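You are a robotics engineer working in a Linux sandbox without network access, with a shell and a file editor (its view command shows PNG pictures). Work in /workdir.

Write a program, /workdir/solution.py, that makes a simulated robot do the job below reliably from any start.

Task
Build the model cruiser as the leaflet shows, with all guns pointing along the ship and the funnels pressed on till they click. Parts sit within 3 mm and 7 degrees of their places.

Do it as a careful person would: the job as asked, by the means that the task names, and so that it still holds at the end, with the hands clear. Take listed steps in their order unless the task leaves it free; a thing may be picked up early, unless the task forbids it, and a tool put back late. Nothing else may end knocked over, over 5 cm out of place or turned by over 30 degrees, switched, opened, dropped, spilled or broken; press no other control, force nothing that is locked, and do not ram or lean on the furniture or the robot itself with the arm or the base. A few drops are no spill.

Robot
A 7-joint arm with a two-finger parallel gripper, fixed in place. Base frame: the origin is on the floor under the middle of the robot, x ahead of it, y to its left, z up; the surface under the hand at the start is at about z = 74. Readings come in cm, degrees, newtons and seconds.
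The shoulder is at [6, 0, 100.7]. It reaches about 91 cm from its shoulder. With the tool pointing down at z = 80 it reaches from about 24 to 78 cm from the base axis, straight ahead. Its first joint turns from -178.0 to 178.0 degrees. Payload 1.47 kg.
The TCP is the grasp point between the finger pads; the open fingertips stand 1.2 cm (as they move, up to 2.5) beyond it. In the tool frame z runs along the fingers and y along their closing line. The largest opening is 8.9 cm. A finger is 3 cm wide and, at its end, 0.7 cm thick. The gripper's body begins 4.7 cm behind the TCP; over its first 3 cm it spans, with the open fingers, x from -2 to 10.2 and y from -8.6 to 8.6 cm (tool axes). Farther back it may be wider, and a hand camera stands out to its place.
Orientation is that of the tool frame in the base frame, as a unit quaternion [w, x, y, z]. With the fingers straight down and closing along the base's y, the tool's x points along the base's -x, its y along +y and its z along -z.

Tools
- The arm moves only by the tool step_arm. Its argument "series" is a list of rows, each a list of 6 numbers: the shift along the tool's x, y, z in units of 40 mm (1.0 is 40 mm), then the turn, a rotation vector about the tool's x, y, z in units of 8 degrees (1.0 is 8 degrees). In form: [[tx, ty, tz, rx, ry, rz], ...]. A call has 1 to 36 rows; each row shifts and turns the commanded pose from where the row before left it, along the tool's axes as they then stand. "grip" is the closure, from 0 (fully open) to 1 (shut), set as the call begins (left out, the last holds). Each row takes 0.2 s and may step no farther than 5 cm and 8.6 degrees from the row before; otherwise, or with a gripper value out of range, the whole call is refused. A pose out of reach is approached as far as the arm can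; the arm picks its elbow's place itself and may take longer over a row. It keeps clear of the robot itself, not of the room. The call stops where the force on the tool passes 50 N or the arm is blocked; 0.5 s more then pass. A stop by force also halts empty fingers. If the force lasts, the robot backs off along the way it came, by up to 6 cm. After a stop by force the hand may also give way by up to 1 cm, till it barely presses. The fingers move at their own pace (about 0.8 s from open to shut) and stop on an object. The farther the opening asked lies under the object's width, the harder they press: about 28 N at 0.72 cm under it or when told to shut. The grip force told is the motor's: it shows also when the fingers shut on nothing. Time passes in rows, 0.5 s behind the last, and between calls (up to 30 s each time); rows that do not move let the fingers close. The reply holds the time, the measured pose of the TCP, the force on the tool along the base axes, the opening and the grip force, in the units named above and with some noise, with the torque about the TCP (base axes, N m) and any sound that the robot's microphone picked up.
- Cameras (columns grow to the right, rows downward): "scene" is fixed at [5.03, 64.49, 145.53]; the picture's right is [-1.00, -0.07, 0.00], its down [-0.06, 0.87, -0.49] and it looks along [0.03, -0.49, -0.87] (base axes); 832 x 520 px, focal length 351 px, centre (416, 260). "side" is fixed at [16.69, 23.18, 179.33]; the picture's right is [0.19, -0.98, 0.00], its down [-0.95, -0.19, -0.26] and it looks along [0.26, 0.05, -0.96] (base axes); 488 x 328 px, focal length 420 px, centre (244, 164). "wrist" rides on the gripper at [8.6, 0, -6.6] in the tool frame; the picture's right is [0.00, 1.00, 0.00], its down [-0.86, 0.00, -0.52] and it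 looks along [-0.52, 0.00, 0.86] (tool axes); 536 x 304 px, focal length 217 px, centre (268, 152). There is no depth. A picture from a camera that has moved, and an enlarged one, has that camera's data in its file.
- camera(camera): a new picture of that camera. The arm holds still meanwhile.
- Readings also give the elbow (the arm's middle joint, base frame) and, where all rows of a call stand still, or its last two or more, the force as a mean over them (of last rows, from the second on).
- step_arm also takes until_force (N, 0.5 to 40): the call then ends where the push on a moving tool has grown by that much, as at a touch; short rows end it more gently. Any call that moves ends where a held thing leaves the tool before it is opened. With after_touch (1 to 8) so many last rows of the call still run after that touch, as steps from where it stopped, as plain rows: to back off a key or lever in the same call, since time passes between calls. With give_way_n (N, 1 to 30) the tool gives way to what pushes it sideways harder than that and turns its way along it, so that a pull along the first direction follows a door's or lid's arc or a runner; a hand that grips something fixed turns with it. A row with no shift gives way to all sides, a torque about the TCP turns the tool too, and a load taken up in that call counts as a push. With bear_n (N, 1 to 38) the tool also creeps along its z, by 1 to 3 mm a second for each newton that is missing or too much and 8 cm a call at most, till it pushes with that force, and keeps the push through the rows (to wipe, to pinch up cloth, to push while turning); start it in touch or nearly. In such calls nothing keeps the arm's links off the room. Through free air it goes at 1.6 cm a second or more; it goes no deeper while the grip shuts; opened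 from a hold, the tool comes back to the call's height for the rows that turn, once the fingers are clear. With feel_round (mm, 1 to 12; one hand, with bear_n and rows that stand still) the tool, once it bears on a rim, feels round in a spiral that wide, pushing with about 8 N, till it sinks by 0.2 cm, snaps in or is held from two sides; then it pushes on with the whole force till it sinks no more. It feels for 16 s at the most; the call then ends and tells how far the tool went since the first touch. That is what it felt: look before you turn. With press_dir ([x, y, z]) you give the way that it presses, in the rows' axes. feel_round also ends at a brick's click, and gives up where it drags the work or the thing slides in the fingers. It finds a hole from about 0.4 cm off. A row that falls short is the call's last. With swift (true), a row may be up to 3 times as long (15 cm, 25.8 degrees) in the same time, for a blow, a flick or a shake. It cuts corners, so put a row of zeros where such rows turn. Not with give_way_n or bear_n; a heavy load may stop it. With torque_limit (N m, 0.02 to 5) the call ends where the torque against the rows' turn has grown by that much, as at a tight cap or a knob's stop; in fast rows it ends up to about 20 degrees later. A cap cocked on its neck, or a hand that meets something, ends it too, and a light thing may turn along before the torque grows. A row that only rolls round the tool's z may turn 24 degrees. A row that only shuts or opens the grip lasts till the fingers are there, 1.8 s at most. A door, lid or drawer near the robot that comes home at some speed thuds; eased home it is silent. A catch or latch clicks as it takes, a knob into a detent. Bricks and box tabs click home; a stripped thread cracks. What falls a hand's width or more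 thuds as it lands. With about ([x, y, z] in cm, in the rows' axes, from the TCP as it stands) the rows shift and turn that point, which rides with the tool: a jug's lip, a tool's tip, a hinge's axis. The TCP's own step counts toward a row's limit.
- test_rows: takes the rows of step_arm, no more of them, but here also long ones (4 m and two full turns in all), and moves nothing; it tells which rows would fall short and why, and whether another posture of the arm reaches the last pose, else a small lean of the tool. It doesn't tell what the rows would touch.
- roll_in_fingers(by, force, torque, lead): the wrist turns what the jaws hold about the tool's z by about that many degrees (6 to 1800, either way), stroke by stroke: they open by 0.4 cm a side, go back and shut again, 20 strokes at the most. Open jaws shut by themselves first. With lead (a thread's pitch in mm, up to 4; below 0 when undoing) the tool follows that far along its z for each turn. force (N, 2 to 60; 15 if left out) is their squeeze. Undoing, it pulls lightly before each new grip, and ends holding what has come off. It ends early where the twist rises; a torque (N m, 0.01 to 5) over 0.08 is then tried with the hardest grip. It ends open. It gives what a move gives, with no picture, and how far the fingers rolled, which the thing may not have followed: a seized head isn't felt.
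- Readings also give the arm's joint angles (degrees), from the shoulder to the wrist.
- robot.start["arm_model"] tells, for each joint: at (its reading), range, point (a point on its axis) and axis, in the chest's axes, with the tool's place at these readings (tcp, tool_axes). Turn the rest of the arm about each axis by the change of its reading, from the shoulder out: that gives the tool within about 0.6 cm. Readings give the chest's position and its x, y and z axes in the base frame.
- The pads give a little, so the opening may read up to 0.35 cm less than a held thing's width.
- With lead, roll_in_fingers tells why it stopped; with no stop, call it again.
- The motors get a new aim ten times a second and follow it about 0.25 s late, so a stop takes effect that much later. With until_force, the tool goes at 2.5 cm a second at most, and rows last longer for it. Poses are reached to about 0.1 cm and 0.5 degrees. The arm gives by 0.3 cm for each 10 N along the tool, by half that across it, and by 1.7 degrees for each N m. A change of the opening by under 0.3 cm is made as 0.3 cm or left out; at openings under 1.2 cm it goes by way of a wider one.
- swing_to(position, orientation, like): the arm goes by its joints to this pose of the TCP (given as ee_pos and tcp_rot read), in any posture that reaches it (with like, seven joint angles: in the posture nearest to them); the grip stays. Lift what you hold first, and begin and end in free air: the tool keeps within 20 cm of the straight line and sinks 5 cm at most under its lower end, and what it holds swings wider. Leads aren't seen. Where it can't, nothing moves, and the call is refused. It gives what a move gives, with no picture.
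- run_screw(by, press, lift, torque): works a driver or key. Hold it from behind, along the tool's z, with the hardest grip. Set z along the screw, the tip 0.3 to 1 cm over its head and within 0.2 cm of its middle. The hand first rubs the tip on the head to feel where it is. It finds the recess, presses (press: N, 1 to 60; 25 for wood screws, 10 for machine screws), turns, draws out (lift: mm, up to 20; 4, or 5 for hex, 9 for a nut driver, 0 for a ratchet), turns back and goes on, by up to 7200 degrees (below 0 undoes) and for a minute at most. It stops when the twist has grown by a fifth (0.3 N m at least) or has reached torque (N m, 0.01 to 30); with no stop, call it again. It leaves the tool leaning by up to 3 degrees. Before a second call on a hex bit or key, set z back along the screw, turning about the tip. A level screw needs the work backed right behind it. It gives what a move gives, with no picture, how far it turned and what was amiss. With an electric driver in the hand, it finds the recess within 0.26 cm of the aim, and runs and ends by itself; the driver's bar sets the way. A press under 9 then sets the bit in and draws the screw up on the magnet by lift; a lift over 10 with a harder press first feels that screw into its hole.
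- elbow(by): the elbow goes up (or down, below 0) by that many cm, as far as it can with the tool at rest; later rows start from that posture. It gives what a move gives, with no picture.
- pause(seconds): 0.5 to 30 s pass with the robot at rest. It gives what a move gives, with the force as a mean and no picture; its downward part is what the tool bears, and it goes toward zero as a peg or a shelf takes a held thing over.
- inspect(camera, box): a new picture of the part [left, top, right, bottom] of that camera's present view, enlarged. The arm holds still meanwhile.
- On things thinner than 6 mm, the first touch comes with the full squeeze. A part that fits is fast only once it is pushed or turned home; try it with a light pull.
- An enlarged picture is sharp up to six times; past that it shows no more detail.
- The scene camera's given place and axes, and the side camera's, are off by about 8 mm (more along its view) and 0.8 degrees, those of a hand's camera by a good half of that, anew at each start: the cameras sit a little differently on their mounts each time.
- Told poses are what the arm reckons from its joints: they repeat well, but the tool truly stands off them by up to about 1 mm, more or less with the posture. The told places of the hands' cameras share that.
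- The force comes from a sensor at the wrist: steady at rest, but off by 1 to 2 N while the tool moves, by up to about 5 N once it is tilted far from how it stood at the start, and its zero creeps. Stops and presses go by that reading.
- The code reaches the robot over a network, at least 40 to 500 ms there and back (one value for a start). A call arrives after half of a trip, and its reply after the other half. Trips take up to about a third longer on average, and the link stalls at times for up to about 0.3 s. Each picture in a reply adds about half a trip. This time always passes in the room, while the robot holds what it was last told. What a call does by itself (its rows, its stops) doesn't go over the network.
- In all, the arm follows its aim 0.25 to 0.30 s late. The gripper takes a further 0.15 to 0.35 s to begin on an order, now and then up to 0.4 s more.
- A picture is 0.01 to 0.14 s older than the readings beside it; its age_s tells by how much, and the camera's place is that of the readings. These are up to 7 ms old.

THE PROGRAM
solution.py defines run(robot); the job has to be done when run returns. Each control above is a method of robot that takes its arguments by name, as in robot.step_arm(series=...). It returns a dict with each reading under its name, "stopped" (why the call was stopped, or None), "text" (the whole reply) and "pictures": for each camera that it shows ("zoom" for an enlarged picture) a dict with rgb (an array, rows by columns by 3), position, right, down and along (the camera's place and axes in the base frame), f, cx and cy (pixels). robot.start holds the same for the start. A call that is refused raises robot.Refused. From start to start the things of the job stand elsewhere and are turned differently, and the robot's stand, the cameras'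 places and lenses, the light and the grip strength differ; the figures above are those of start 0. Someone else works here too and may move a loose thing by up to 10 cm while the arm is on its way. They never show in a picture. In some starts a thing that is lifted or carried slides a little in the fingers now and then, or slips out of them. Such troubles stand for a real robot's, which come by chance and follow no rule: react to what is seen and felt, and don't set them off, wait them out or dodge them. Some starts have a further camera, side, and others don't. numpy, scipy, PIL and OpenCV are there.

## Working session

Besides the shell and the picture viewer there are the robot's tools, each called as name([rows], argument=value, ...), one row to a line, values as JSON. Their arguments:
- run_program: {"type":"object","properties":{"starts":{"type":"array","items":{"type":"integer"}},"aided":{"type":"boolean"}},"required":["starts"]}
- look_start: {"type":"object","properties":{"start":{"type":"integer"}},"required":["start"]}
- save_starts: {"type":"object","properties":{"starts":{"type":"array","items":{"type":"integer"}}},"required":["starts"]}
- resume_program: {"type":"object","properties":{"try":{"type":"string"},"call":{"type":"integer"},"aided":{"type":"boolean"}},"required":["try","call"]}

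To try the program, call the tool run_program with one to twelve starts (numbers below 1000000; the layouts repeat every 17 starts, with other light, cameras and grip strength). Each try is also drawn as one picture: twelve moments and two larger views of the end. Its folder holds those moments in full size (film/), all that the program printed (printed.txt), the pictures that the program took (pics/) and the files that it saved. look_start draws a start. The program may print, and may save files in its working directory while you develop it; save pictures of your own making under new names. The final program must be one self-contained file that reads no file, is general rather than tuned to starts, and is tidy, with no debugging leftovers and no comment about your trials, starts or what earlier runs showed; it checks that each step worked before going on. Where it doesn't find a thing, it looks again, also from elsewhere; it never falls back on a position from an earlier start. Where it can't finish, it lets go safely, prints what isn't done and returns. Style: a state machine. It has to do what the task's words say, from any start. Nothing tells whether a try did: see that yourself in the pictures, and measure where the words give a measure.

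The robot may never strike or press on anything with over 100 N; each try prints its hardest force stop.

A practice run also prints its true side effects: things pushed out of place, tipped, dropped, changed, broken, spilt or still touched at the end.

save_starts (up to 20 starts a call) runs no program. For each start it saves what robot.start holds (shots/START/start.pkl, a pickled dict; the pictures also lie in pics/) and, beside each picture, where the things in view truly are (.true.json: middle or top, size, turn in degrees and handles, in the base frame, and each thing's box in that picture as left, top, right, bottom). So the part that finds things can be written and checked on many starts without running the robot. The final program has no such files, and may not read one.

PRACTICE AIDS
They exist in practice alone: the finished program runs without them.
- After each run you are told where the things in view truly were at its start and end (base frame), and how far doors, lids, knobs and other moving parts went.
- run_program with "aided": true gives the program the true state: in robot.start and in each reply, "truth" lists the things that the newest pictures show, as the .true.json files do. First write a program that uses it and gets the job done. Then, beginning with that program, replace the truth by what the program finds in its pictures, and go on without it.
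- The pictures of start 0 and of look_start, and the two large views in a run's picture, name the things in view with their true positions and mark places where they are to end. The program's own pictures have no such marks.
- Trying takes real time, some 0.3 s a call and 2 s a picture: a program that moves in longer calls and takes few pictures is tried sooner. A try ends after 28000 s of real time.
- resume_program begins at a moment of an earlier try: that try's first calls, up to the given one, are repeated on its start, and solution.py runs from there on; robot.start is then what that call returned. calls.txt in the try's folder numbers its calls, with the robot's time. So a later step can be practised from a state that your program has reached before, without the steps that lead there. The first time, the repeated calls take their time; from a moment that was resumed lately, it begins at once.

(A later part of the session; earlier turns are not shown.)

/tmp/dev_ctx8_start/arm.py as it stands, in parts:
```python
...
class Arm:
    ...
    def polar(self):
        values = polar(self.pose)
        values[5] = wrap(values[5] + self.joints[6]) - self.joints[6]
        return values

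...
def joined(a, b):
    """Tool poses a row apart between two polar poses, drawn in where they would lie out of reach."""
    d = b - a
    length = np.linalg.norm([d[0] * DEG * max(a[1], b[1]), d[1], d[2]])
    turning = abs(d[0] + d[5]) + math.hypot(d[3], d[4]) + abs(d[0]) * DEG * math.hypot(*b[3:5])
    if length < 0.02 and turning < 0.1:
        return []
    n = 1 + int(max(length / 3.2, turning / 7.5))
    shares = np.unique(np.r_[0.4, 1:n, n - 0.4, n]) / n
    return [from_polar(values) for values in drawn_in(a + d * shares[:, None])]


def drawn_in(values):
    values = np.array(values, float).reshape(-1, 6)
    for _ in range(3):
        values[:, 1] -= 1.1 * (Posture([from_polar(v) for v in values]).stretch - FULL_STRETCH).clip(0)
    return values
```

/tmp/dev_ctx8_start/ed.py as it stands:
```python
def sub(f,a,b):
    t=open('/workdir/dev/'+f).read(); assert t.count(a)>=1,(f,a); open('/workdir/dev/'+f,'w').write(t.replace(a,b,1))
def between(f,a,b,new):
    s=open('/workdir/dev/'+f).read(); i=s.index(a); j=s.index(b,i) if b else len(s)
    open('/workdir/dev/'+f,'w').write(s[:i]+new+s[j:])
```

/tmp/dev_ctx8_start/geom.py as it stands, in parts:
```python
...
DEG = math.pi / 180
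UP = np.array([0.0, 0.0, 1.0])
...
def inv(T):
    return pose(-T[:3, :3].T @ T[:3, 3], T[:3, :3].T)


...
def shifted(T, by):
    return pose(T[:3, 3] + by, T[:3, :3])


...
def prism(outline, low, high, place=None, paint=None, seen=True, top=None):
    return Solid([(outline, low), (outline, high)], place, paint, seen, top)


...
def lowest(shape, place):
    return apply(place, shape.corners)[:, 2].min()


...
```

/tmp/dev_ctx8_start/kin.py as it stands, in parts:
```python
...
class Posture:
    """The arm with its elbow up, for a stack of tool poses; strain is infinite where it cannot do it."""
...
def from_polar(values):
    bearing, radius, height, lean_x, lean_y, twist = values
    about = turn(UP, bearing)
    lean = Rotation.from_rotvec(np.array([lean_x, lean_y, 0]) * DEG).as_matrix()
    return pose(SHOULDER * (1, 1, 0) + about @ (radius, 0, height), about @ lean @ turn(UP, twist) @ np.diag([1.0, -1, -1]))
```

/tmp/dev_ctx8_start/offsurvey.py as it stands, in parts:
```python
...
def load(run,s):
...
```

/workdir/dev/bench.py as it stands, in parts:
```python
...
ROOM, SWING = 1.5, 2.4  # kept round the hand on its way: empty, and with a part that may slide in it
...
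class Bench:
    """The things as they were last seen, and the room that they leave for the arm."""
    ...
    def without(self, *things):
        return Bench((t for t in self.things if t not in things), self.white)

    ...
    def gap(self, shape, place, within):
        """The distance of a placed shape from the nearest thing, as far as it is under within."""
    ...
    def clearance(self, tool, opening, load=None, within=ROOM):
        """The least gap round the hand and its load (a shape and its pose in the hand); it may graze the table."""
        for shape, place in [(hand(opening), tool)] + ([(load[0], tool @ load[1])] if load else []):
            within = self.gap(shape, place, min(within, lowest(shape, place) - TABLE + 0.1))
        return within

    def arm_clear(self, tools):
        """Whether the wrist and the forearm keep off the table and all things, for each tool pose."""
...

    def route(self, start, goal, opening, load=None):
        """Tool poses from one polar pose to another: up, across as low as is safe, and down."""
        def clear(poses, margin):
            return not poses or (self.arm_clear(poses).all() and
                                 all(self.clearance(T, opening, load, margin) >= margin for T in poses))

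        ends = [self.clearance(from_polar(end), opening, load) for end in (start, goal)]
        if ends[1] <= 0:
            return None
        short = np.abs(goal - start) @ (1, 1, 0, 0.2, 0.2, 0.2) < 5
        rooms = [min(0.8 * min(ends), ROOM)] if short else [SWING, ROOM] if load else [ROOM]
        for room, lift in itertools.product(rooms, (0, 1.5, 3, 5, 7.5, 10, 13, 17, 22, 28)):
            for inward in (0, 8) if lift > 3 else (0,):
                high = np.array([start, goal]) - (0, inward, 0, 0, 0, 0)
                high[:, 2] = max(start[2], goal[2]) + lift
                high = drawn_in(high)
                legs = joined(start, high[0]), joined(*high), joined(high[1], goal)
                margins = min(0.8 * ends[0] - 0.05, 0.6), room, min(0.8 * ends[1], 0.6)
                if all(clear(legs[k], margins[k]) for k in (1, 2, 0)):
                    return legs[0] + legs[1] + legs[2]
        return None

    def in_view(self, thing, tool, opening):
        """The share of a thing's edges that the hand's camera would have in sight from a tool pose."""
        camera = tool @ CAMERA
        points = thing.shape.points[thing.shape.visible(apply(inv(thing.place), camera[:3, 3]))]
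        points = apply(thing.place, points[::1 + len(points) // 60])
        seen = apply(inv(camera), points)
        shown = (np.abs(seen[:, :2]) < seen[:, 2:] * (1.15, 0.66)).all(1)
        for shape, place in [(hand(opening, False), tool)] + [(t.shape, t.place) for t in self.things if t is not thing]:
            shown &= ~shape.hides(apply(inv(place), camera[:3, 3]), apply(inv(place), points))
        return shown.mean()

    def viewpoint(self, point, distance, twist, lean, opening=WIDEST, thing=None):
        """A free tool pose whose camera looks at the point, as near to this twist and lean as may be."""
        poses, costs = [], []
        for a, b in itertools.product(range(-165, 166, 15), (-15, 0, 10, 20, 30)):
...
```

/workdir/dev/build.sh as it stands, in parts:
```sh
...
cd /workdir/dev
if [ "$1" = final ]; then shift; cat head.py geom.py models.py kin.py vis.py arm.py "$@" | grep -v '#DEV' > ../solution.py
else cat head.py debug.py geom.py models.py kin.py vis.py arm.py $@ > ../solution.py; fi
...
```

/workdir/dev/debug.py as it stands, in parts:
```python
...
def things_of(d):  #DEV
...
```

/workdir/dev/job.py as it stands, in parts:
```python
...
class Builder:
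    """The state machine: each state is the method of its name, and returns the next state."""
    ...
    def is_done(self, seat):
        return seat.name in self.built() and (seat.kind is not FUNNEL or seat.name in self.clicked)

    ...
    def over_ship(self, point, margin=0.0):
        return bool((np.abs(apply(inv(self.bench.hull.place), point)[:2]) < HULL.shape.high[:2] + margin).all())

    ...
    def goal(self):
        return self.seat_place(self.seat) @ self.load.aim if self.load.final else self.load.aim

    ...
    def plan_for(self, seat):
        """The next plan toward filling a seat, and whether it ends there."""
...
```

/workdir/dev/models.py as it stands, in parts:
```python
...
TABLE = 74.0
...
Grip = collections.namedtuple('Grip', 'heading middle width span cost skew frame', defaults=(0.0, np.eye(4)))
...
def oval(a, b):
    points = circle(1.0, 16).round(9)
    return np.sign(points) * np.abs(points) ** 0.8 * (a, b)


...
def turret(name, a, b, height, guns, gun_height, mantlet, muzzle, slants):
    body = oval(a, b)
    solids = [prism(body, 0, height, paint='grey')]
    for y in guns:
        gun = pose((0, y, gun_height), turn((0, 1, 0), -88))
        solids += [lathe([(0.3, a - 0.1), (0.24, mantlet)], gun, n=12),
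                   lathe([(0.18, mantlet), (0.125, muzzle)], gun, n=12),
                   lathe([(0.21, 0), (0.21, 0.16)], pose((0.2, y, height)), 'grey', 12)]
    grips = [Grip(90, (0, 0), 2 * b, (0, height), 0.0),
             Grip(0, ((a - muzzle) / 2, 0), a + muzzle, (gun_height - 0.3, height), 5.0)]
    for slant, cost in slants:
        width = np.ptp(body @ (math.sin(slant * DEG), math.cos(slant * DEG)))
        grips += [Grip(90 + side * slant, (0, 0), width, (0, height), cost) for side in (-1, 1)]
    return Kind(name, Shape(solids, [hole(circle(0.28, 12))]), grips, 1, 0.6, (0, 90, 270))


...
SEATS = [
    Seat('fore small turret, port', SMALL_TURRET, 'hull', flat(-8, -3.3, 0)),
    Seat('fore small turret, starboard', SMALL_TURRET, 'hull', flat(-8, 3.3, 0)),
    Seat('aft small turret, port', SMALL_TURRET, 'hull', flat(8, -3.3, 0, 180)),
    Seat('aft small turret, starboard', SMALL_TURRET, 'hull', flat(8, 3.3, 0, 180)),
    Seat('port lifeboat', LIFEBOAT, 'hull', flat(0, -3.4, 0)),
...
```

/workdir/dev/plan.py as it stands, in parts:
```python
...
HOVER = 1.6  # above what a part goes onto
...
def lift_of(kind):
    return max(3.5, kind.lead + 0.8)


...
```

View /workdir/v/m.png

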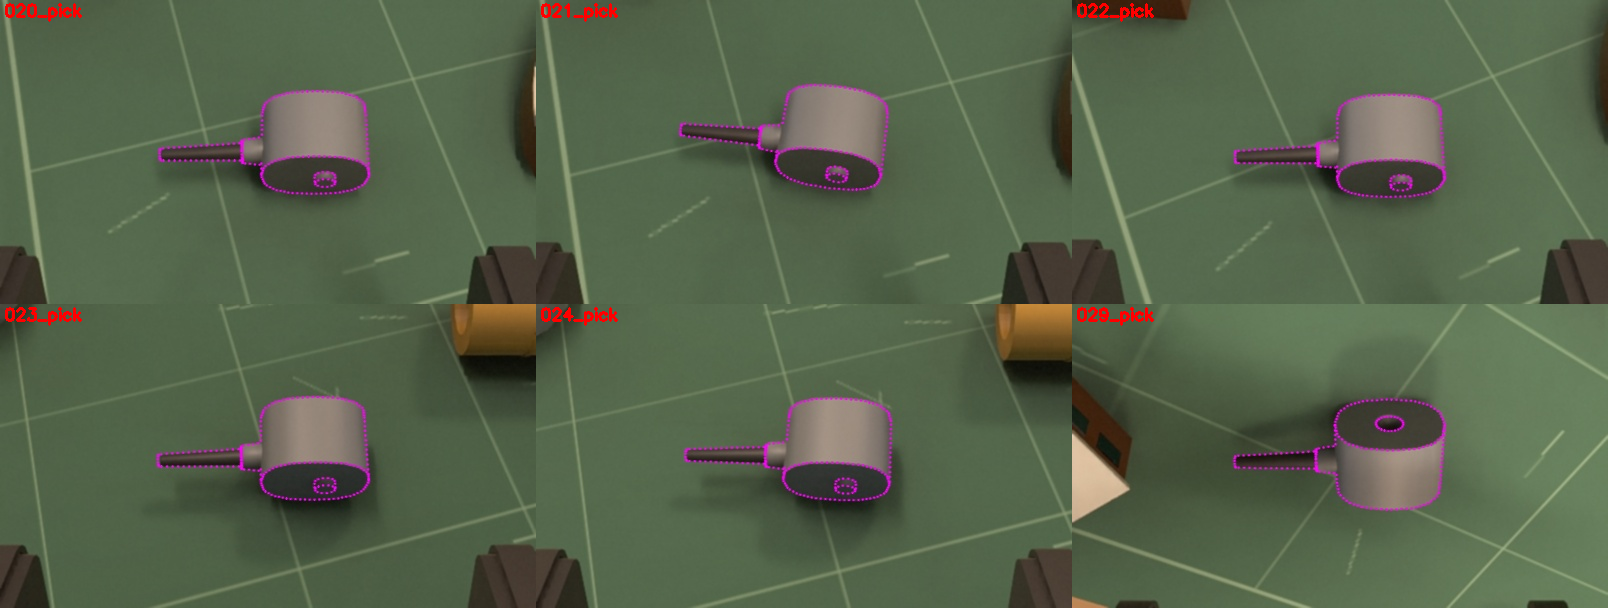

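```bash
cd /workdir; for r in runs/0{19,2[0-9],3[01]}_*; do grep -A45 'PLAN deckhouse.*True' $r/log.txt 2>/dev/null | awk -v r=$(basename $r) '/PLAN deckhouse/{printf "\n%s %s %s lean %s %s pad %s %s %s %s",r,$5,$7,$9,$10,$20,$21,$22,$23; on=1; next} /PLAN/{on=0} on&&/GRIP/{printf " F %s",$5} on&&/HELD/{sub(/.*\[/,""); printf " | %s %s %s", $1,$2,$3} on&&/DROPPED|TROUBLE|SLID/{printf " %s",$2}'; done | cut -c1-190; echo
```

```text
019_start0 1.2 3.9/5.6 lean 0 0 pad [-4.7 0. 2.8] at F [ | 0.01 0. 0.01 | 0.01 0. 0.01
021_start1 6.2 5.9/7.6 lean 15 15 pad [-1.8 -3.3 4.3] at F 21.1 | 0.03 -0.01 -0.04 | 0.03 -0.01 -0.04
021_start26 4.0 5.9/7.6 lean 0 0 pad [-0. 1.3 4.3] at F 20.2 | 0.04 0.02 -0.01 | 0.04 0.01 -0.01
025_start1 6.3 5.9/7.6 lean 15 15 pad [-1.8 -3.3 4.3] at F 21.4 | -0. -0.01 -0.03 | -0. -0.01 -0.03
025_start27 4.1 5.9/7.6 lean 0 0 pad [-0. 1.3 4.3] at F 20.2 | 0. -0.03 -0.02 | 0.01 -0.03 -0.02
025_start28 4.0 5.9/7.6 lean 0 0 pad [-0. 1.3 4.3] at F 27.5 | 0.06 -0.01 -0. | 0.07 -0.01 -0.
025_start30 4.0 5.9/7.6 lean 0 0 pad [-0. 1.3 4.3] at F 20.4 | 0.06 -0.06 -0. | 0.06 -0.06 -0.01
025_start31 4.0 5.9/7.6 lean 0 0 pad [-0. 1.3 4.3] at F 27.3 | -0.01 -0.01 -0.02 | -0. -0.01 -0.01
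025_start32 4.1 5.9/7.6 lean 0 0 pad [ 0. -3.3 4.3] F 20.4 | 0. -0.01 0.04 | 0.01 -0.02 0.03
025_start33 4.0 5.9/7.6 lean 0 0 pad [ 0. -3.3 4.3] F 20.9 | -0.03 0.01 0. | -0.02 0.02 -0.
027_start45 4.0 5.9/7.6 lean 0 0 pad [-0. 1.3 4.3] at F 21.6 | 0.02 -0.01 0. | 0.02 -0.01 0.
027_start46 4.1 5.9/7.6 lean 0 0 pad [ 0. -3.3 4.3] F 22.2 | 0.01 0.04 -0.01 | 0.01 0.04 -0.01
027_start48 4.0 5.9/7.6 lean 0 0 pad [-0. 1.3 4.3] at F 27.1 | -0.01 -0.04 -0. | -0. -0.04 -0.01
027_start50 4.0 5.9/7.6 lean 0 0 pad [ 0. -3.3 4.3] F 22.0 DROPPED
028_start42 4.4 5.9/7.6 lean 0 0 pad [ 0. -3.3 4.3] F 24.6 TROUBLE DROPPED
028_start42 4.2 5.9/7.6 lean 4 0 pad [ 0. -3.3 4.3] F 24.5 | 0.03 -0.01 -0.01 | 0.03 -0.01 -0.02
028_start43 4.1 5.9/7.6 lean 0 0 pad [ 0. -3.3 4.3] F 26.4 TROUBLE DROPPED
028_start44 4.9 3.9/5.6 lean 0 0 pad [-5.1 0. 2.8] at
028_start44 4.9 3.9/5.6 lean 0 0 pad [-5.1 0. 2.8] at
028_start44 4.9 3.9/5.6 lean 0 0 pad [-5.1 0. 2.8] at F 28.0 TROUBLE DROPPED
028_start44 4.0 5.9/7.6 lean 0 0 pad [ 0. -3.3 4.3] F 22.7 | 0. 0. -0.02 | 0.01 0. -0.02 DROPPED
028_start44 4.1 5.9/7.6 lean 4 0 pad [ 0. -3.3 4.3] F 22.1 | 0.01 0. -0.03 | 0.01 0. -0.05 DROPPED
028_start44 4.1 5.9/7.6 lean 0 0 pad [-0. 1.3 4.3] at F 22.3 | -0.01 0. 0. | -0. 0. -0. | -0.01 0.01 -0.01
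028_start44 4.1 5.9/7.6 lean 0 0 pad [-0. 1.3 4.3] at F 22.2 | 0.01 0. -0.01 | 0.02 0. -0.01 | 0.02 0.01 -0.02
028_start44 4.1 5.9/7.6 lean 0 0 pad [-0. 1.3 4.3] at F 22.1 | 0.06 0. 0.01 | 0.06 0.01 -0. | 0.06 0.01 0.01
028_start47 5.5 5.9/7.6 lean 0 0 pad [-0. 1.3 4.3] at
028_start47 7.0 5.9/7.6 lean 0 0 pad [-0. 1.3 4.3] at
028_start47 8.5 5.9/7.6 lean 0 0 pad [-0. 1.3 4.3] at
028_start47 10.0 5.9/7.6 lean 0 0 pad [-0. 1.3 4.3] at
028_start47 11.3 5.9/7.6 lean 0 0 pad [-0. -1.3 4.3] at
028_start47 12.8 5.9/7.6 lean 0 0 pad [-0. -1.3 4.3] at
030_start59 4.3 5.9/7.6 lean 0 0 pad [ 0. -3.3 4.5] F 22.3 | -0.02 -0.01 -0.01 | -0.01 -0.01 -0.02
030_start60 4.0 5.9/7.6 lean 0 0 pad [-0. 1.3 4.5] at F 22.3 | 0.01 -0.04 0. | 0.01 -0.04 0.
030_start61 4.1 5.9/7.6 lean 1 0 pad [-0. 1.3 4.5] at F 28.0 | 0.02 -0.02 -0.01 | 0.01 -0.01 -0.01
030_start64 4.0 5.9/7.6 lean 0 0 pad [-0. 1.3 4.5] at F 22.4 DROPPED
030_start64 4.7 5.9/7.6 lean 0 0 pad [ 0. -3.3 4.5] F 22.2 | -0.01 -0.02 -0.03 | -0.01 -0.02 -0.03
031_start62 4.0 5.9/7.6 lean 0 0 pad [-0. 1.3 4.5] at F 25.7 TROUBLE DROPPED
031_start62 4.0 5.9/7.6 lean 1 0 pad [-0. 1.3 4.5] at F 25.2 | 0.02 -0.03 -0.01 | 0.02 -0.03 -0.02
031_start63 5.1 3.9/5.6 lean 0 0 pad [ 4.7 -0. 2.8] F 21.9 | -0.05 -0.02 -0.01 | -0.04 -0.02 -0.01
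031_start65 4.0 5.9/7.6 lean 0 0 pad [-0. 1.3 4.5] at
031_start65 4.1 5.9/7.6 lean 0 0 pad [-0. 1.3 4.5] at F 16.7 | 0.05 -0.01 -0.02 | 0.05 -0.01 -0.02
031_start66 4.1 5.9/7.6 lean 0 0 pad [-0. 1.3 4.5] at F 19.7 | -0.01 -0.04 -0. | -0.01 -0.04 -0.01
```

```bash
cd /workdir; python3 - <<'E'
exec(open('dev/ed.py').read())
between('models.py',"""             Grip(0, ((a - muzzle) / 2, 0)""","""    for slant, cost in slants""","""             Grip(0, ((a - muzzle) / 2, 0), a + muzzle, (mouth - 0.22, mouth + 0.22), 6.0, 0.2)]
""")
sub('models.py',"""    body = oval(a, b)
    solids = [prism(body, 0, height, paint='grey')]""","""    body, mouth = oval(a, b), gun_height + muzzle * math.sin(2 * DEG)
    solids = [prism(body, 0, height, paint='grey')]""")
between('bench.py','''    def route(self''','''    def in_view''','''    def route(self, start, goal, opening, load=None):
        """Tool poses from one polar pose to another: up, across as low as is safe, and down."""
        def clear(way, margin):
            poses = [from_polar(values) for values in way]
            return not poses or (self.arm_clear(poses).all() and
                                 all(self.clearance(T, opening, load, margin) >= margin for T in poses))

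        def rising_late(way, room):
            """The way kept down till it has to rise, so that a part that slips does not fall far."""
            height = start[2]
            for values in way[:-1]:
                lower = (np.r_[values[:2], z, values[3:]] for z in np.arange(height, values[2], 1.5))
                height = values[2] = next((low for low in lower if np.isfinite(Posture(from_polar(low)).strain[0])
                                           and clear([low], room)), values)[2]
            for k in reversed(range(len(way) - 1)):
                way[k][2] = max(way[k][2], way[k + 1][2] - 2.5)
            return way

        ends = [self.clearance(from_polar(end), opening, load) for end in (start, goal)]
        if ends[1] <= 0:
            return None
        short = np.abs(goal - start) @ (1, 1, 0, 0.2, 0.2, 0.2) < 5
        rooms = [min(0.8 * min(ends), ROOM)] if short else [SWING, ROOM] if load else [ROOM]
        for room, lift in itertools.product(rooms, (0, 1.5, 3, 5, 7.5, 10, 13, 17, 22, 28)):
            for inward in [(0, 0)] + [(0, 8)] * bool(load and not short) + [(8, 8)] * (lift > 3):
                high = np.array([start, goal])
                high[:, 1], high[:, 2] = high[:, 1] - inward, max(start[2], goal[2]) + lift
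                high = drawn_in(high)
                across, down = joined(*high), joined(high[1], goal)
                if clear(across, room) and clear(down, min(0.8 * ends[1], 0.6 + inward[1])) \\
                        and clear(joined(start, high[0]), min(0.8 * ends[0] - 0.05, 0.6)):
                    across = rising_late([high[0]] + across, room) if load and not inward[0] else [high[0]] + across
                    return [from_polar(values) for values in joined(start, across[0]) + across[1:] + down]
        return None

''')
sub('arm.py','''"""Tool poses a row apart between two polar poses, drawn in where they would lie out of reach."""''','''"""Polar poses a row apart between two such poses, drawn in where they would lie out of reach."""''')
sub('arm.py','''    return [from_polar(values) for values in drawn_in(a + d * shares[:, None])]''','''    return list(drawn_in(a + d * shares[:, None]))''')
E
grep -n "joined(" dev/*.py | cut -c1-120; cat > /tmp/tr.py <<'E'
exec(open('/workdir/dev/replay.py').read())
import sys
def log(*a): pass
run=sys.argv[1]
for f in sorted(glob.glob(f'/workdir/runs/{run}/c0*.pkl')):
    d=pickle.load(open(f,'rb'))
    B=Builder.__new__(Builder); B.bench=Bench(things_of(d),d['white']); B.spots=d['spots']; B.tries=collections.Counter(); B.clicked=d['clicked']; B.given_up=set()
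    B.seat=seat=next((s for s in SEATS if not B.is_done(s)),None)
    if not seat: continue
    plan,final=B.plan_for(seat)
    if not plan: print(seat.name,'NONE'); continue
    bench=B.bench.without(plan.thing); kind=plan.thing.kind; load=(kind.shape,plan.in_hand)
    hover=stand_off=shifted(plan.goal@inv(plan.in_hand),(kind.lead+HOVER)*UP)
    for up in np.arange(0.8,10,0.8):
        higher=from_polar(drawn_in(polar(shifted(hover,up*UP)))[0])
        if bench.gap(kind.shape,stand_off@plan.in_hand,SWING)==SWING or bench.clearance(higher,plan.width,load,.2)<.2: break
        stand_off=higher
    t0=time.time(); s=shifted(plan.pick,lift_of(kind)*UP)
    R=bench.route(polar(s),polar(stand_off),plan.width,load)
    steps=[np.linalg.norm((a-b)[:3,3]) for a,b in zip([s]+R,R)]
    print('%-12s w%.1f %.1fs step%.1f'%(kind.name,plan.width,time.time()-t0,max(steps)),' '.join('%d%s'%(lowest(kind.shape,T@plan.in_hand)-TABLE,'*' if B.over_ship((T@plan.in_hand)[:3,3],1) else '') for T in R))
E
python3 /tmp/tr.py 030_start61 > /tmp/a.txt 2>&1 & python3 /tmp/tr.py 030_start60 > /tmp/b.txt 2>&1; wait; cat /tmp/a.txt; grep -E "funnel|mast|tub|NONE|rror" /tmp/b.txt
```

```text
dev/arm.py:99:def joined(a, b):
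dev/bench.py:120:                across, down = joined(*high), joined(high[1], goal)
dev/bench.py:122:                        and clear(joined(start, high[0]), min(0.8 * ends[0] - 0.05, 0.6)):
dev/bench.py:124:                    return [from_polar(values) for values in joined(start, across[0]) + across[1:] + do
dev/e3.py:6:        arm.follow([from_polar(v) for v in joined(a, m, b)])
small turret w1.9 0.1s step2.8 3 4 4 4 4 4 4 4 4 4 4 6 6 6 6 9 9 9 10 10 10 10 10* 10* 10* 10* 10* 10* 10* 10* 10* 10* 10* 10* 10*
small turret w1.9 0.1s step2.8 3 4 4 4 4 4 4 4 4 4 4 6 6 6 6 9 9 9 10 10 10 10 10* 10* 10* 10* 10* 10* 10* 10* 10* 10* 10* 10* 10*
small turret w1.9 0.1s step3.8 3 3 4 6 6 8 10 10* 12* 12* 12* 12* 11* 11* 10*
small turret w2.1 0.1s step3.3 4 4 4 6 9 9 10 10 10 10 10 10 10 10 10 10 10* 10* 10*
small turret w2.1 0.1s step2.2 3 3 3 3 3 3 3 4 4 6 7 9 10 10* 10* 10* 10* 10* 10* 10* 10*
lifeboat     w1.6 0.1s step2.7 4 4 4 4 4 4 6 6 6 6 6 6 6 6 6 6 8 10 10 10 10* 10* 10*
lifeboat     w5.3 0.1s step3.1 4 5 8 9 10 10 10* 10* 10* 10* 12* 11* 11* 10*
twin turret  w3.0 0.2s step2.8 3 3 3 3 6 6 9 9 9 9 10 10 10 10 10 10 10 10* 10* 10* 10* 10* 10* 11 11 11 11 11 11 11 11 11 11* 11* 11* 11*
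twin turret  w3.0 0.1s step3.0 3 3 4 4 4 4 6 6 6 6 6 9 10 10 10 10 11 11* 11* 11* 11* 11* 11* 11* 11* 11*
deckhouse    w5.9 0.1s step3.8 5 8 10 11* 11* 11* 11*
bridge       w3.5 0.1s step3.7 3 3 3 4 7 9 12 12* 12* 12* 12* 12*
wheelhouse   w2.1 0.1s step3.0 4 4 4 4 4 4 4 4 4 4 6 9 10 12 12 12* 13* 13* 13* 13* 13* 14*
funnel       w2.4 0.2s step2.7 3 3 3 3 5 7 9 9 9 9 8 8 8 8 8 10 10 10 11 11 13* 13* 13* 13* 13* 13* 13*
funnel       w2.4 0.2s step2.7 3 3 3 3 3 3 3 3 3 3 5 7 9 9 9 8 8 8 8 10 10 10 10 10 10 10 10 10 10 10 11 14 16 16 16* 16* 16* 16*
funnel       w2.4 0.1s step3.1 3 3 2 2 2 3 3 3 4 7 9 12 12* 12* 13* 16* 16*
mast         w0.7 0.1s step3.4 4 6 7 8 8 9 9 9 9 9 9* 9* 9* 11* 11* 11* 11* 11* 11* 11 11 13 13 13* 13* 13* 13*
mast         w0.7 0.1s step3.5 4 4 5 5 5 5 7 9* 11* 12* 12* 12* 12* 12*
lookout tub  w2.1 0.1s step2.8 4 4 4 4 4 4 4 4 5 7 9 11 13 16* 18* 21* 22* 22* 22* 22*
lookout tub  w2.1 0.1s step3.7 4 4 4 4 4 7 9 12 14 17 19* 22* 22* 22*
funnel       w2.4 0.2s step2.6 3 5 7 7 9 9 9 10 10 10 10 10 10 10 10 10 11 11 11 11 12* 13* 13* 13* 13* 13* 13* 13* 13*
funnel       w2.4 0.1s step2.8 3 3 3 2 2 2 2 3 3 3 3 3 3 3 3 3 3 5 5 5 8 10 13 16 16 16* 16* 16* 16*
funnel       w2.4 0.2s step2.2 4 5 7 7 9 9 9 9 9 8 8 8 8 8 8 8 8 8 9 9 10 11 11* 13* 13* 13* 13* 13* 13* 13* 14* 16*
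funnel       w2.4 0.2s step2.7 3 3 6 7 7 7 7 6 6 6 6 6 6 6 6 6 6 6 6 6 6 8 8 8 11 13 16 16 16* 16* 16* 16*
mast         w0.7 0.1s step3.3 5 6 8 9 9 9 9 9 9 9 9 9* 11* 11* 11* 11* 11* 11 11 11 13 13 13* 13* 13* 13*
mast         w0.7 0.1s step3.3 4 4 5 5 5 5 5 7* 9* 11* 12* 12* 12* 12* 12*
lookout tub  w2.1 0.1s step4.0 5 7 9 10 12 14* 17* 19* 22* 22* 22*
lookout tub  w2.1 0.1s step2.8 4 4 4 4 4 4 4 4 6 8 11 13 15 16 18* 21* 22* 22* 22* 22*
```

```bash
cd /workdir; dev/b; cat > dev/st <<'E'
#!/bin/bash
# st run: troubles of each start in short
for d in /workdir/runs/$1*; do echo "== $(basename $d) cpu $(tail -1 $d/log.txt | cut -c1-6) $(tail -1 $d/printed.txt)"; /workdir/dev/tl $(basename $d) | grep -v 'True seen [0-9. ]*\( check ok\)*$' | sed 's/\( check ok\)\{2,\}/ OK*/g' | head -n -1 | uniq -c | sed 's/^ *1 //' | cut -c1-130
awk '/DOWN/{d++} /STATE RELEASE/{r++} END{if(d>r) print "   landings", d-r}' $d/log.txt; done
E
chmod +x dev/st
```

```text
2302 ../solution.py
```

run_program(starts=[68,69,70,71,72,73,74,75])

```text
start 68: the program ran to its end; ended at 982 s after 505 calls; force stops 0; side effects: none; picture: runs/032_start68/film.png
truly, at the start (base frame, cm): cruiser hull middle [47.2, 46.6, 78.3], turned -45.0 degrees; small turret middle [23.2, 65.5, 74.7], turned -143.0 degrees; small turret middle [32.9, 24.4, 74.7], turned -87.0 degrees; small turret middle [73.5, 36.1, 74.7], turned -130.0 degrees; small turret middle [50.6, 5.7, 74.7], turned -49.0 degrees; twin turret middle [29.1, 52.1, 74.8], turned 128.0 degrees; lifeboat middle [15.1, 45.4, 74.7], turned 131.0 degrees; twin turret middle [63.3, 18.4, 74.8], turned 140.0 degrees; lifeboat middle [57.6, 6.8, 74.7], turned 34.0 degrees; deckhouse middle [37.4, 35.0, 75.4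], turned -31.0 degrees; bridge middle [19.7, 61.0, 75.0], turned -136.0 degrees; wheelhouse middle [24.3, 35.0, 74.9], turned 135.0 degrees; mast middle [50.8, 20.2, 80.5], turned -44.0 degrees; lookout tub middle [66.3, 12.1, 74.6], turned 41.0 degrees; mast middle [54.2, 23.7, 80.5], turned -44.0 degrees; lookout tub middle [40.7, 64.9, 74.6], turned -130.0 degrees
truly, at the end (base frame, cm): cruiser hull middle [47.2, 46.6, 78.3], turned -45.0 degrees; small turret middle [38.5, 50.7, 81.7], turned -45.0 degrees; small turret middle [51.2, 37.9, 81.7], turned 135.0 degrees; small turret middle [56.0, 42.5, 81.7], turned 134.0 degrees; small turret middle [43.2, 55.4, 81.7], turned -45.0 degrees; twin turret middle [60.8, 33.0, 82.2], turned 134.0 degrees; lifeboat middle [49.6, 49.0, 81.7], turned -45.0 degrees; twin turret middle [33.7, 60.4, 82.2], turned -45.0 degrees; lifeboat middle [44.8, 44.2, 81.7], turned -45.0 degrees; deckhouse middle [47.2, 46.7, 82.4], turned -45.0 degrees; bridge middle [41.1, 52.9, 84.2], turned -45.0 degrees; wheelhouse middle [41.2, 52.8, 85.7], turned 135.0 degrees; mast middle [56.4, 37.3, 87.1], turned -90.0 degrees; lookout tub middle [38.0, 55.9, 89.8], turned -48.0 degrees; mast middle [38.0, 55.9, 87.1], turned -90.0 degrees; lookout tub middle [56.4, 37.4, 89.8], turned -59.0 degrees
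The cruiser is built.

start 69: the program ran to its end; ended at 2368 s after 961 calls; force stops 0; side effects: none; picture: runs/032_start69/film.png
truly, at the start (base frame, cm): cruiser hull middle [46.4, 63.5, 78.3], turned -48.0 degrees; small turret middle [25.5, 50.3, 74.7], turned 36.0 degrees; small turret middle [15.9, 52.3, 74.7], turned -85.0 degrees; small turret middle [70.4, 42.5, 74.7], turned 159.0 degrees; small turret middle [67.0, 29.5, 74.7], turned -130.0 degrees; twin turret middle [16.0, 68.4, 74.8], turned -43.0 degrees; lifeboat middle [30.0, 45.5, 74.7], turned -84.0 degrees; twin turret middle [53.3, 37.3, 74.8], turned 102.0 degrees; lifeboat middle [39.2, 41.4, 74.7], turned 128.0 degrees; deckhouse middle [42.1, 51.8, 75.4], turned -36.0 degrees; bridge middle [10.9, 64.6, 75.0], turned -79.0 degrees; wheelhouse middle [21.9, 53.8, 74.9], turned 21.0 degrees; mast middle [59.9, 31.2, 80.5], turned -45.0 degrees; lookout tub middle [18.3, 59.4, 74.6], turned 61.0 degrees; mast middle [63.3, 34.6, 80.5], turned -45.0 degrees; lookout tub middle [22.2, 63.3, 74.6], turned -99.0 degrees
truly, at the end (base frame, cm): cruiser hull middle [45.9, 64.0, 78.3], turned -47.0 degrees; small turret middle [37.3, 68.3, 81.7], turned -46.0 degrees; small turret middle [42.1, 72.9, 81.7], turned -46.0 degrees; small turret middle [54.5, 59.7, 81.7], turned 132.0 degrees; small turret middle [49.7, 55.2, 81.7], turned 134.0 degrees; twin turret middle [32.7, 78.0, 82.2], turned -47.0 degrees; lifeboat middle [48.3, 66.4, 81.7], turned 134.0 degrees; twin turret middle [59.2, 50.1, 82.2], turned 135.0 degrees; lifeboat middle [43.4, 61.7, 81.7], turned -47.0 degrees; deckhouse middle [44.0, 55.9, 75.4], turned -47.0 degrees; bridge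 middle [10.9, 64.6, 75.0], turned -79.0 degrees; wheelhouse middle [21.9, 53.8, 74.9], turned 21.0 degrees; mast middle [54.9, 54.5, 87.1], turned 70.0 degrees; lookout tub middle [18.3, 59.4, 74.6], turned 61.0 degrees; mast middle [39.7, 75.1, 81.3], turned -152.0 degrees; lookout tub middle [54.9, 54.4, 89.8], turned -49.0 degrees
Not done: deckhouse; bridge; wheelhouse; fore funnel; middle funnel; aft funnel; fore mast; fore lookout tub

start 70: the program ran to its end; ended at 1029 s after 535 calls; force stops 0; side effects: none; picture: runs/032_start70/film.png
truly, at the start (base frame, cm): cruiser hull middle [55.2, 47.4, 78.3], turned -44.0 degrees; small turret middle [24.6, 49.7, 74.7], turned 83.0 degrees; small turret middle [43.7, 73.6, 74.7], turned 17.0 degrees; small turret middle [41.0, 38.5, 74.7], turned -50.0 degrees; small turret middle [60.6, 6.4, 74.7], turned 147.0 degrees; twin turret middle [31.7, 45.1, 74.8], turned -130.0 degrees; lifeboat middle [44.7, 32.5, 74.7], turned -109.0 degrees; twin turret middle [80.1, 22.8, 74.8], turned -65.0 degrees; lifeboat middle [61.4, 25.3, 74.7], turned -101.0 degrees; deckhouse middle [49.6, 38.7, 75.4], turned -39.0 degrees; bridge middle [27.7, 63.6, 75.0], turned -3.0 degrees; wheelhouse middle [41.3, 24.1, 74.9], turned -6.0 degrees; mast middle [65.2, 16.5, 80.5], turned -50.0 degrees; lookout tub middle [57.7, 13.1, 74.6], turned 116.0 degrees; mast middle [68.9, 19.6, 80.5], turned -50.0 degrees; lookout tub middle [30.9, 51.7, 74.6], turned 40.0 degrees
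truly, at the end (base frame, cm): cruiser hull middle [55.2, 47.4, 78.3], turned -44.0 degrees; small turret middle [51.0, 56.1, 81.7], turned -45.0 degrees; small turret middle [64.0, 43.4, 81.7], turned 136.0 degrees; small turret middle [59.4, 38.8, 81.7], turned 136.0 degrees; small turret middle [46.4, 51.4, 81.7], turned -44.0 degrees; twin turret middle [41.4, 60.8, 82.2], turned -44.0 degrees; lifeboat middle [57.5, 49.9, 81.7], turned 136.0 degrees; twin turret middle [69.0, 34.0, 82.2], turned 136.0 degrees; lifeboat middle [52.8, 45.0, 81.7], turned -44.0 degrees; deckhouse middle [55.2, 47.5, 82.4], turned -44.0 degrees; bridge middle [48.9, 53.6, 84.2], turned -44.0 degrees; wheelhouse middle [49.1, 53.5, 85.7], turned 136.0 degrees; mast middle [45.8, 56.6, 87.1], turned 61.0 degrees; lookout tub middle [64.6, 38.3, 89.8], turned 31.0 degrees; mast middle [64.6, 38.3, 87.1], turned -119.0 degrees; lookout tub middle [45.8, 56.6, 89.8], turned 164.0 degrees
The cruiser is built.

start 71: the program ran to its end; ended at 989 s after 543 calls; force stops 0; side effects: none; picture: runs/032_start71/film.png
truly, at the start (base frame, cm): cruiser hull middle [51.3, 48.8, 78.3], turned -45.0 degrees; small turret middle [27.2, 52.1, 74.7], turned -173.0 degrees; small turret middle [23.7, 46.1, 74.7], turned -38.0 degrees; small turret middle [47.2, 22.2, 74.7], turned 26.0 degrees; small turret middle [81.4, 26.3, 74.7], turned 164.0 degrees; twin turret middle [21.2, 60.0, 74.8], turned 128.0 degrees; lifeboat middle [37.6, 25.6, 74.7], turned -6.0 degrees; twin turret middle [70.7, 16.6, 74.8], turned 115.0 degrees; lifeboat middle [25.9, 38.3, 74.7], turned -23.0 degrees; deckhouse middle [42.8, 43.3, 75.4], turned -42.0 degrees; bridge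 middle [14.7, 52.2, 75.0], turned 129.0 degrees; wheelhouse middle [31.6, 40.2, 74.9], turned 91.0 degrees; mast middle [61.4, 19.4, 80.5], turned -41.0 degrees; lookout tub middle [36.6, 37.9, 74.6], turned -109.0 degrees; mast middle [64.5, 23.0, 80.5], turned -41.0 degrees; lookout tub middle [30.3, 48.0, 74.6], turned -124.0 degrees
truly, at the end (base frame, cm): cruiser hull middle [51.3, 48.8, 78.3], turned -45.0 degrees; small turret middle [42.6, 52.9, 81.7], turned -45.0 degrees; small turret middle [55.4, 40.1, 81.7], turned 135.0 degrees; small turret middle [47.2, 57.6, 81.7], turned -45.0 degrees; small turret middle [60.0, 44.8, 81.7], turned 135.0 degrees; twin turret middle [37.7, 62.5, 82.2], turned -45.0 degrees; lifeboat middle [53.7, 51.2, 81.7], turned -45.0 degrees; twin turret middle [64.9, 35.2, 82.2], turned 135.0 degrees; lifeboat middle [48.9, 46.4, 81.7], turned 135.0 degrees; deckhouse middle [51.3, 48.9, 82.4], turned -45.0 degrees; bridge middle [45.2, 55.1, 84.2], turned -45.0 degrees; wheelhouse middle [45.3, 55.0, 85.7], turned -44.0 degrees; mast middle [60.5, 39.6, 87.1], turned 45.0 degrees; lookout tub middle [60.5, 39.6, 89.8], turned 60.0 degrees; lookout tub middle [42.1, 58.1, 89.8], turned 162.0 degrees; funnel middle [55.2, 45.0, 85.9], turned -53.0 degrees
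The cruiser is built.

start 72: the program ran to its end; ended at 1010 s after 526 calls; force stops 0; side effects: none; picture: runs/032_start72/film.png
truly, at the start (base frame, cm): cruiser hull middle [47.1, 52.6, 78.3], turned -45.0 degrees; small turret middle [8.1, 54.7, 74.7], turned 34.0 degrees; small turret middle [17.2, 48.7, 74.7], turned 104.0 degrees; small turret middle [61.7, 16.6, 74.7], turned -5.0 degrees; small turret middle [54.3, 7.8, 74.7], turned 37.0 degrees; twin turret middle [25.6, 59.1, 74.8], turned 138.0 degrees; lifeboat middle [21.7, 43.5, 74.7], turned -122.0 degrees; twin turret middle [33.9, 29.6, 74.8], turned 29.0 degrees; lifeboat middle [26.4, 31.0, 74.7], turned -136.0 degrees; deckhouse middle [39.5, 40.9, 75.4], turned -57.0 degrees; bridge middle [14.5, 57.6, 75.0], turned -142.0 degrees; wheelhouse middle [9.7, 45.4, 74.9], turned -137.0 degrees; mast middle [44.1, 22.0, 80.5], turned -67.0 degrees; lookout tub middle [48.6, 15.2, 74.6], turned 168.0 degrees; mast middle [48.5, 23.9, 80.5], turned -67.0 degrees; lookout tub middle [15.0, 44.0, 74.6], turned 131.0 degrees
truly, at the end (base frame, cm): cruiser hull middle [47.1, 52.6, 78.3], turned -45.0 degrees; small turret middle [51.1, 43.8, 81.7], turned 135.0 degrees; small turret middle [43.1, 61.4, 81.7], turned -46.0 degrees; small turret middle [38.4, 56.8, 81.7], turned -46.0 degrees; small turret middle [55.8, 48.4, 81.7], turned 134.0 degrees; twin turret middle [33.6, 66.3, 82.2], turned -46.0 degrees; lifeboat middle [44.6, 50.2, 81.7], turned -45.0 degrees; twin turret middle [60.6, 38.8, 82.2], turned 135.0 degrees; lifeboat middle [49.5, 55.0, 81.7], turned 134.0 degrees; deckhouse middle [47.1, 52.6, 82.4], turned -46.0 degrees; bridge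 middle [41.0, 58.8, 84.2], turned -46.0 degrees; wheelhouse middle [41.1, 58.7, 85.7], turned -45.0 degrees; mast middle [56.3, 43.3, 87.1], turned -91.0 degrees; lookout tub middle [37.9, 62.0, 89.8], turned -29.0 degrees; mast middle [37.9, 62.0, 87.1], turned 119.0 degrees; lookout tub middle [56.3, 43.3, 89.8], turned -47.0 degrees
The cruiser is built.

start 73: the program ran to its end; ended at 1006 s after 533 calls; force stops 0; side effects: none; picture: runs/032_start73/film.png
truly, at the start (base frame, cm): cruiser hull middle [51.3, 48.8, 78.3], turned -45.0 degrees; small turret middle [32.6, 46.1, 74.7], turned -48.0 degrees; small turret middle [26.7, 67.9, 74.7], turned 46.0 degrees; small turret middle [45.5, 23.2, 74.7], turned 51.0 degrees; small turret middle [37.2, 27.9, 74.7], turned 11.0 degrees; twin turret middle [35.4, 78.5, 74.8], turned -140.0 degrees; lifeboat middle [19.4, 43.5, 74.7], turned 28.0 degrees; twin turret middle [30.0, 36.6, 74.8], turned 59.0 degrees; lifeboat middle [53.2, 9.9, 74.7], turned 168.0 degrees; deckhouse middle [43.8, 35.9, 75.4], turned -43.0 degrees; bridge middle [25.6, 56.1, 75.0], turned -71.0 degrees; wheelhouse middle [32.1, 54.5, 74.9], turned -21.0 degrees; mast middle [72.5, 25.3, 80.5], turned -29.0 degrees; lookout tub middle [49.3, 17.8, 74.6], turned 157.0 degrees; mast middle [74.8, 29.5, 80.5], turned -29.0 degrees; lookout tub middle [16.2, 47.9, 74.6], turned 82.0 degrees
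truly, at the end (base frame, cm): cruiser hull middle [51.3, 48.8, 78.3], turned -45.0 degrees; small turret middle [42.6, 52.9, 81.7], turned -45.0 degrees; small turret middle [60.1, 44.7, 81.7], turned 135.0 degrees; small turret middle [47.2, 57.5, 81.7], turned -43.0 degrees; small turret middle [55.4, 40.0, 81.7], turned 135.0 degrees; twin turret middle [64.9, 35.3, 82.2], turned 135.0 degrees; lifeboat middle [53.8, 51.2, 81.7], turned -45.0 degrees; twin turret middle [37.7, 62.5, 82.2], turned -45.0 degrees; lifeboat middle [48.9, 46.4, 81.7], turned -45.0 degrees; deckhouse middle [51.3, 48.8, 82.4], turned -45.0 degrees; bridge middle [45.2, 55.0, 84.2], turned -45.0 degrees; wheelhouse middle [45.3, 54.9, 85.7], turned -45.0 degrees; mast middle [42.1, 58.1, 87.1], turned 30.0 degrees; lookout tub middle [60.6, 39.6, 89.8], turned 82.0 degrees; mast middle [60.6, 39.6, 87.1], turned 30.0 degrees; lookout tub middle [42.0, 58.1, 89.8], turned -145.0 degrees
The cruiser is built.

start 74: the program ran to its end; ended at 1870 s after 877 calls; force stops 0; side effects: none; picture: runs/032_start74/film.png
truly, at the start (base frame, cm): cruiser hull middle [51.9, 52.7, 78.3], turned -47.0 degrees; small turret middle [25.2, 67.4, 74.7], turned -3.0 degrees; small turret middle [11.2, 57.9, 74.7], turned -48.0 degrees; small turret middle [60.3, 25.9, 74.7], turned 81.0 degrees; small turret middle [40.5, 26.3, 74.7], turned -93.0 degrees; twin turret middle [26.0, 53.5, 74.8], turned -134.0 degrees; lifeboat middle [18.9, 63.0, 74.7], turned 177.0 degrees; twin turret middle [49.2, 19.1, 74.8], turned -15.0 degrees; lifeboat middle [44.2, 30.8, 74.7], turned 108.0 degrees; deckhouse middle [43.7, 45.1, 75.4], turned -52.0 degrees; bridge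 middle [14.0, 49.4, 75.0], turned 162.0 degrees; wheelhouse middle [29.9, 33.8, 74.9], turned 37.0 degrees; mast middle [52.1, 28.4, 80.5], turned -46.0 degrees; lookout tub middle [34.5, 39.1, 74.6], turned -69.0 degrees; mast middle [55.5, 31.7, 80.5], turned -46.0 degrees; lookout tub middle [28.4, 63.0, 74.6], turned 73.0 degrees
truly, at the end (base frame, cm): cruiser hull middle [51.9, 52.7, 78.3], turned -47.0 degrees; small turret middle [48.1, 61.6, 81.7], turned -47.0 degrees; small turret middle [43.3, 57.0, 81.7], turned -47.0 degrees; small turret middle [55.7, 43.9, 81.7], turned 134.0 degrees; small turret middle [60.5, 48.4, 81.7], turned 134.0 degrees; twin turret middle [65.2, 38.7, 82.2], turned 133.0 degrees; lifeboat middle [49.5, 50.3, 81.7], turned 133.0 degrees; twin turret middle [38.7, 66.7, 82.2], turned -47.0 degrees; lifeboat middle [54.4, 55.1, 81.7], turned 133.0 degrees; deckhouse middle [51.9, 52.7, 82.4], turned -47.0 degrees; bridge middle [45.9, 59.1, 84.2], turned -47.0 degrees; wheelhouse middle [46.0, 59.1, 85.7], turned 133.0 degrees; mast middle [42.9, 62.3, 87.1], turned -61.0 degrees; lookout tub middle [42.9, 62.2, 89.8], turned 51.0 degrees; mast middle [60.9, 43.2, 87.1], turned 43.0 degrees; lookout tub middle [60.9, 43.2, 89.8], turned 150.0 degrees
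The cruiser is built.

start 75: the program ran to its end; ended at 1035 s after 521 calls; force stops 0; side effects: none; picture: runs/032_start75/film.png
truly, at the start (base frame, cm): cruiser hull middle [51.3, 48.8, 78.3], turned -45.0 degrees; small turret middle [40.3, 33.2, 74.7], turned 68.0 degrees; small turret middle [31.6, 54.2, 74.7], turned 35.0 degrees; small turret middle [36.0, 29.2, 74.7], turned -70.0 degrees; small turret middle [54.3, 27.0, 74.7], turned 13.0 degrees; twin turret middle [23.7, 40.6, 74.8], turned 73.0 degrees; lifeboat middle [34.9, 41.2, 74.7], turned -38.0 degrees; twin turret middle [55.9, 12.4, 74.8], turned -134.0 degrees; lifeboat middle [27.5, 31.5, 74.7], turned 79.0 degrees; deckhouse middle [45.9, 39.5, 75.4], turned -40.0 degrees; bridge middle [12.1, 50.2, 75.0], turned -135.0 degrees; wheelhouse middle [43.3, 27.2, 74.9], turned -75.0 degrees; mast middle [65.6, 17.2, 80.5], turned -16.0 degrees; lookout tub middle [61.3, 26.4, 74.6], turned -136.0 degrees; mast middle [66.9, 21.8, 80.5], turned -16.0 degrees; lookout tub middle [25.5, 54.3, 74.6], turned 43.0 degrees
truly, at the end (base frame, cm): cruiser hull middle [51.3, 48.8, 78.3], turned -45.0 degrees; small turret middle [47.2, 57.6, 81.7], turned -45.0 degrees; small turret middle [55.4, 40.1, 81.7], turned 136.0 degrees; small turret middle [60.1, 44.8, 81.7], turned 134.0 degrees; small turret middle [42.5, 52.9, 81.7], turned -45.0 degrees; twin turret middle [37.7, 62.5, 82.2], turned -45.0 degrees; lifeboat middle [48.9, 46.4, 81.7], turned -45.0 degrees; twin turret middle [65.0, 35.2, 82.2], turned 135.0 degrees; lifeboat middle [53.7, 51.2, 81.7], turned -45.0 degrees; deckhouse middle [51.3, 48.9, 82.4], turned -45.0 degrees; bridge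 middle [45.2, 55.0, 84.2], turned -45.0 degrees; wheelhouse middle [45.3, 54.9, 85.7], turned -45.0 degrees; mast middle [42.0, 58.1, 87.1], turned -45.0 degrees; lookout tub middle [60.5, 39.6, 89.8], turned -151.0 degrees; mast middle [60.6, 39.6, 87.1], turned -90.0 degrees; lookout tub middle [42.0, 58.2, 89.8], turned 163.0 degrees
The cruiser is built.
```

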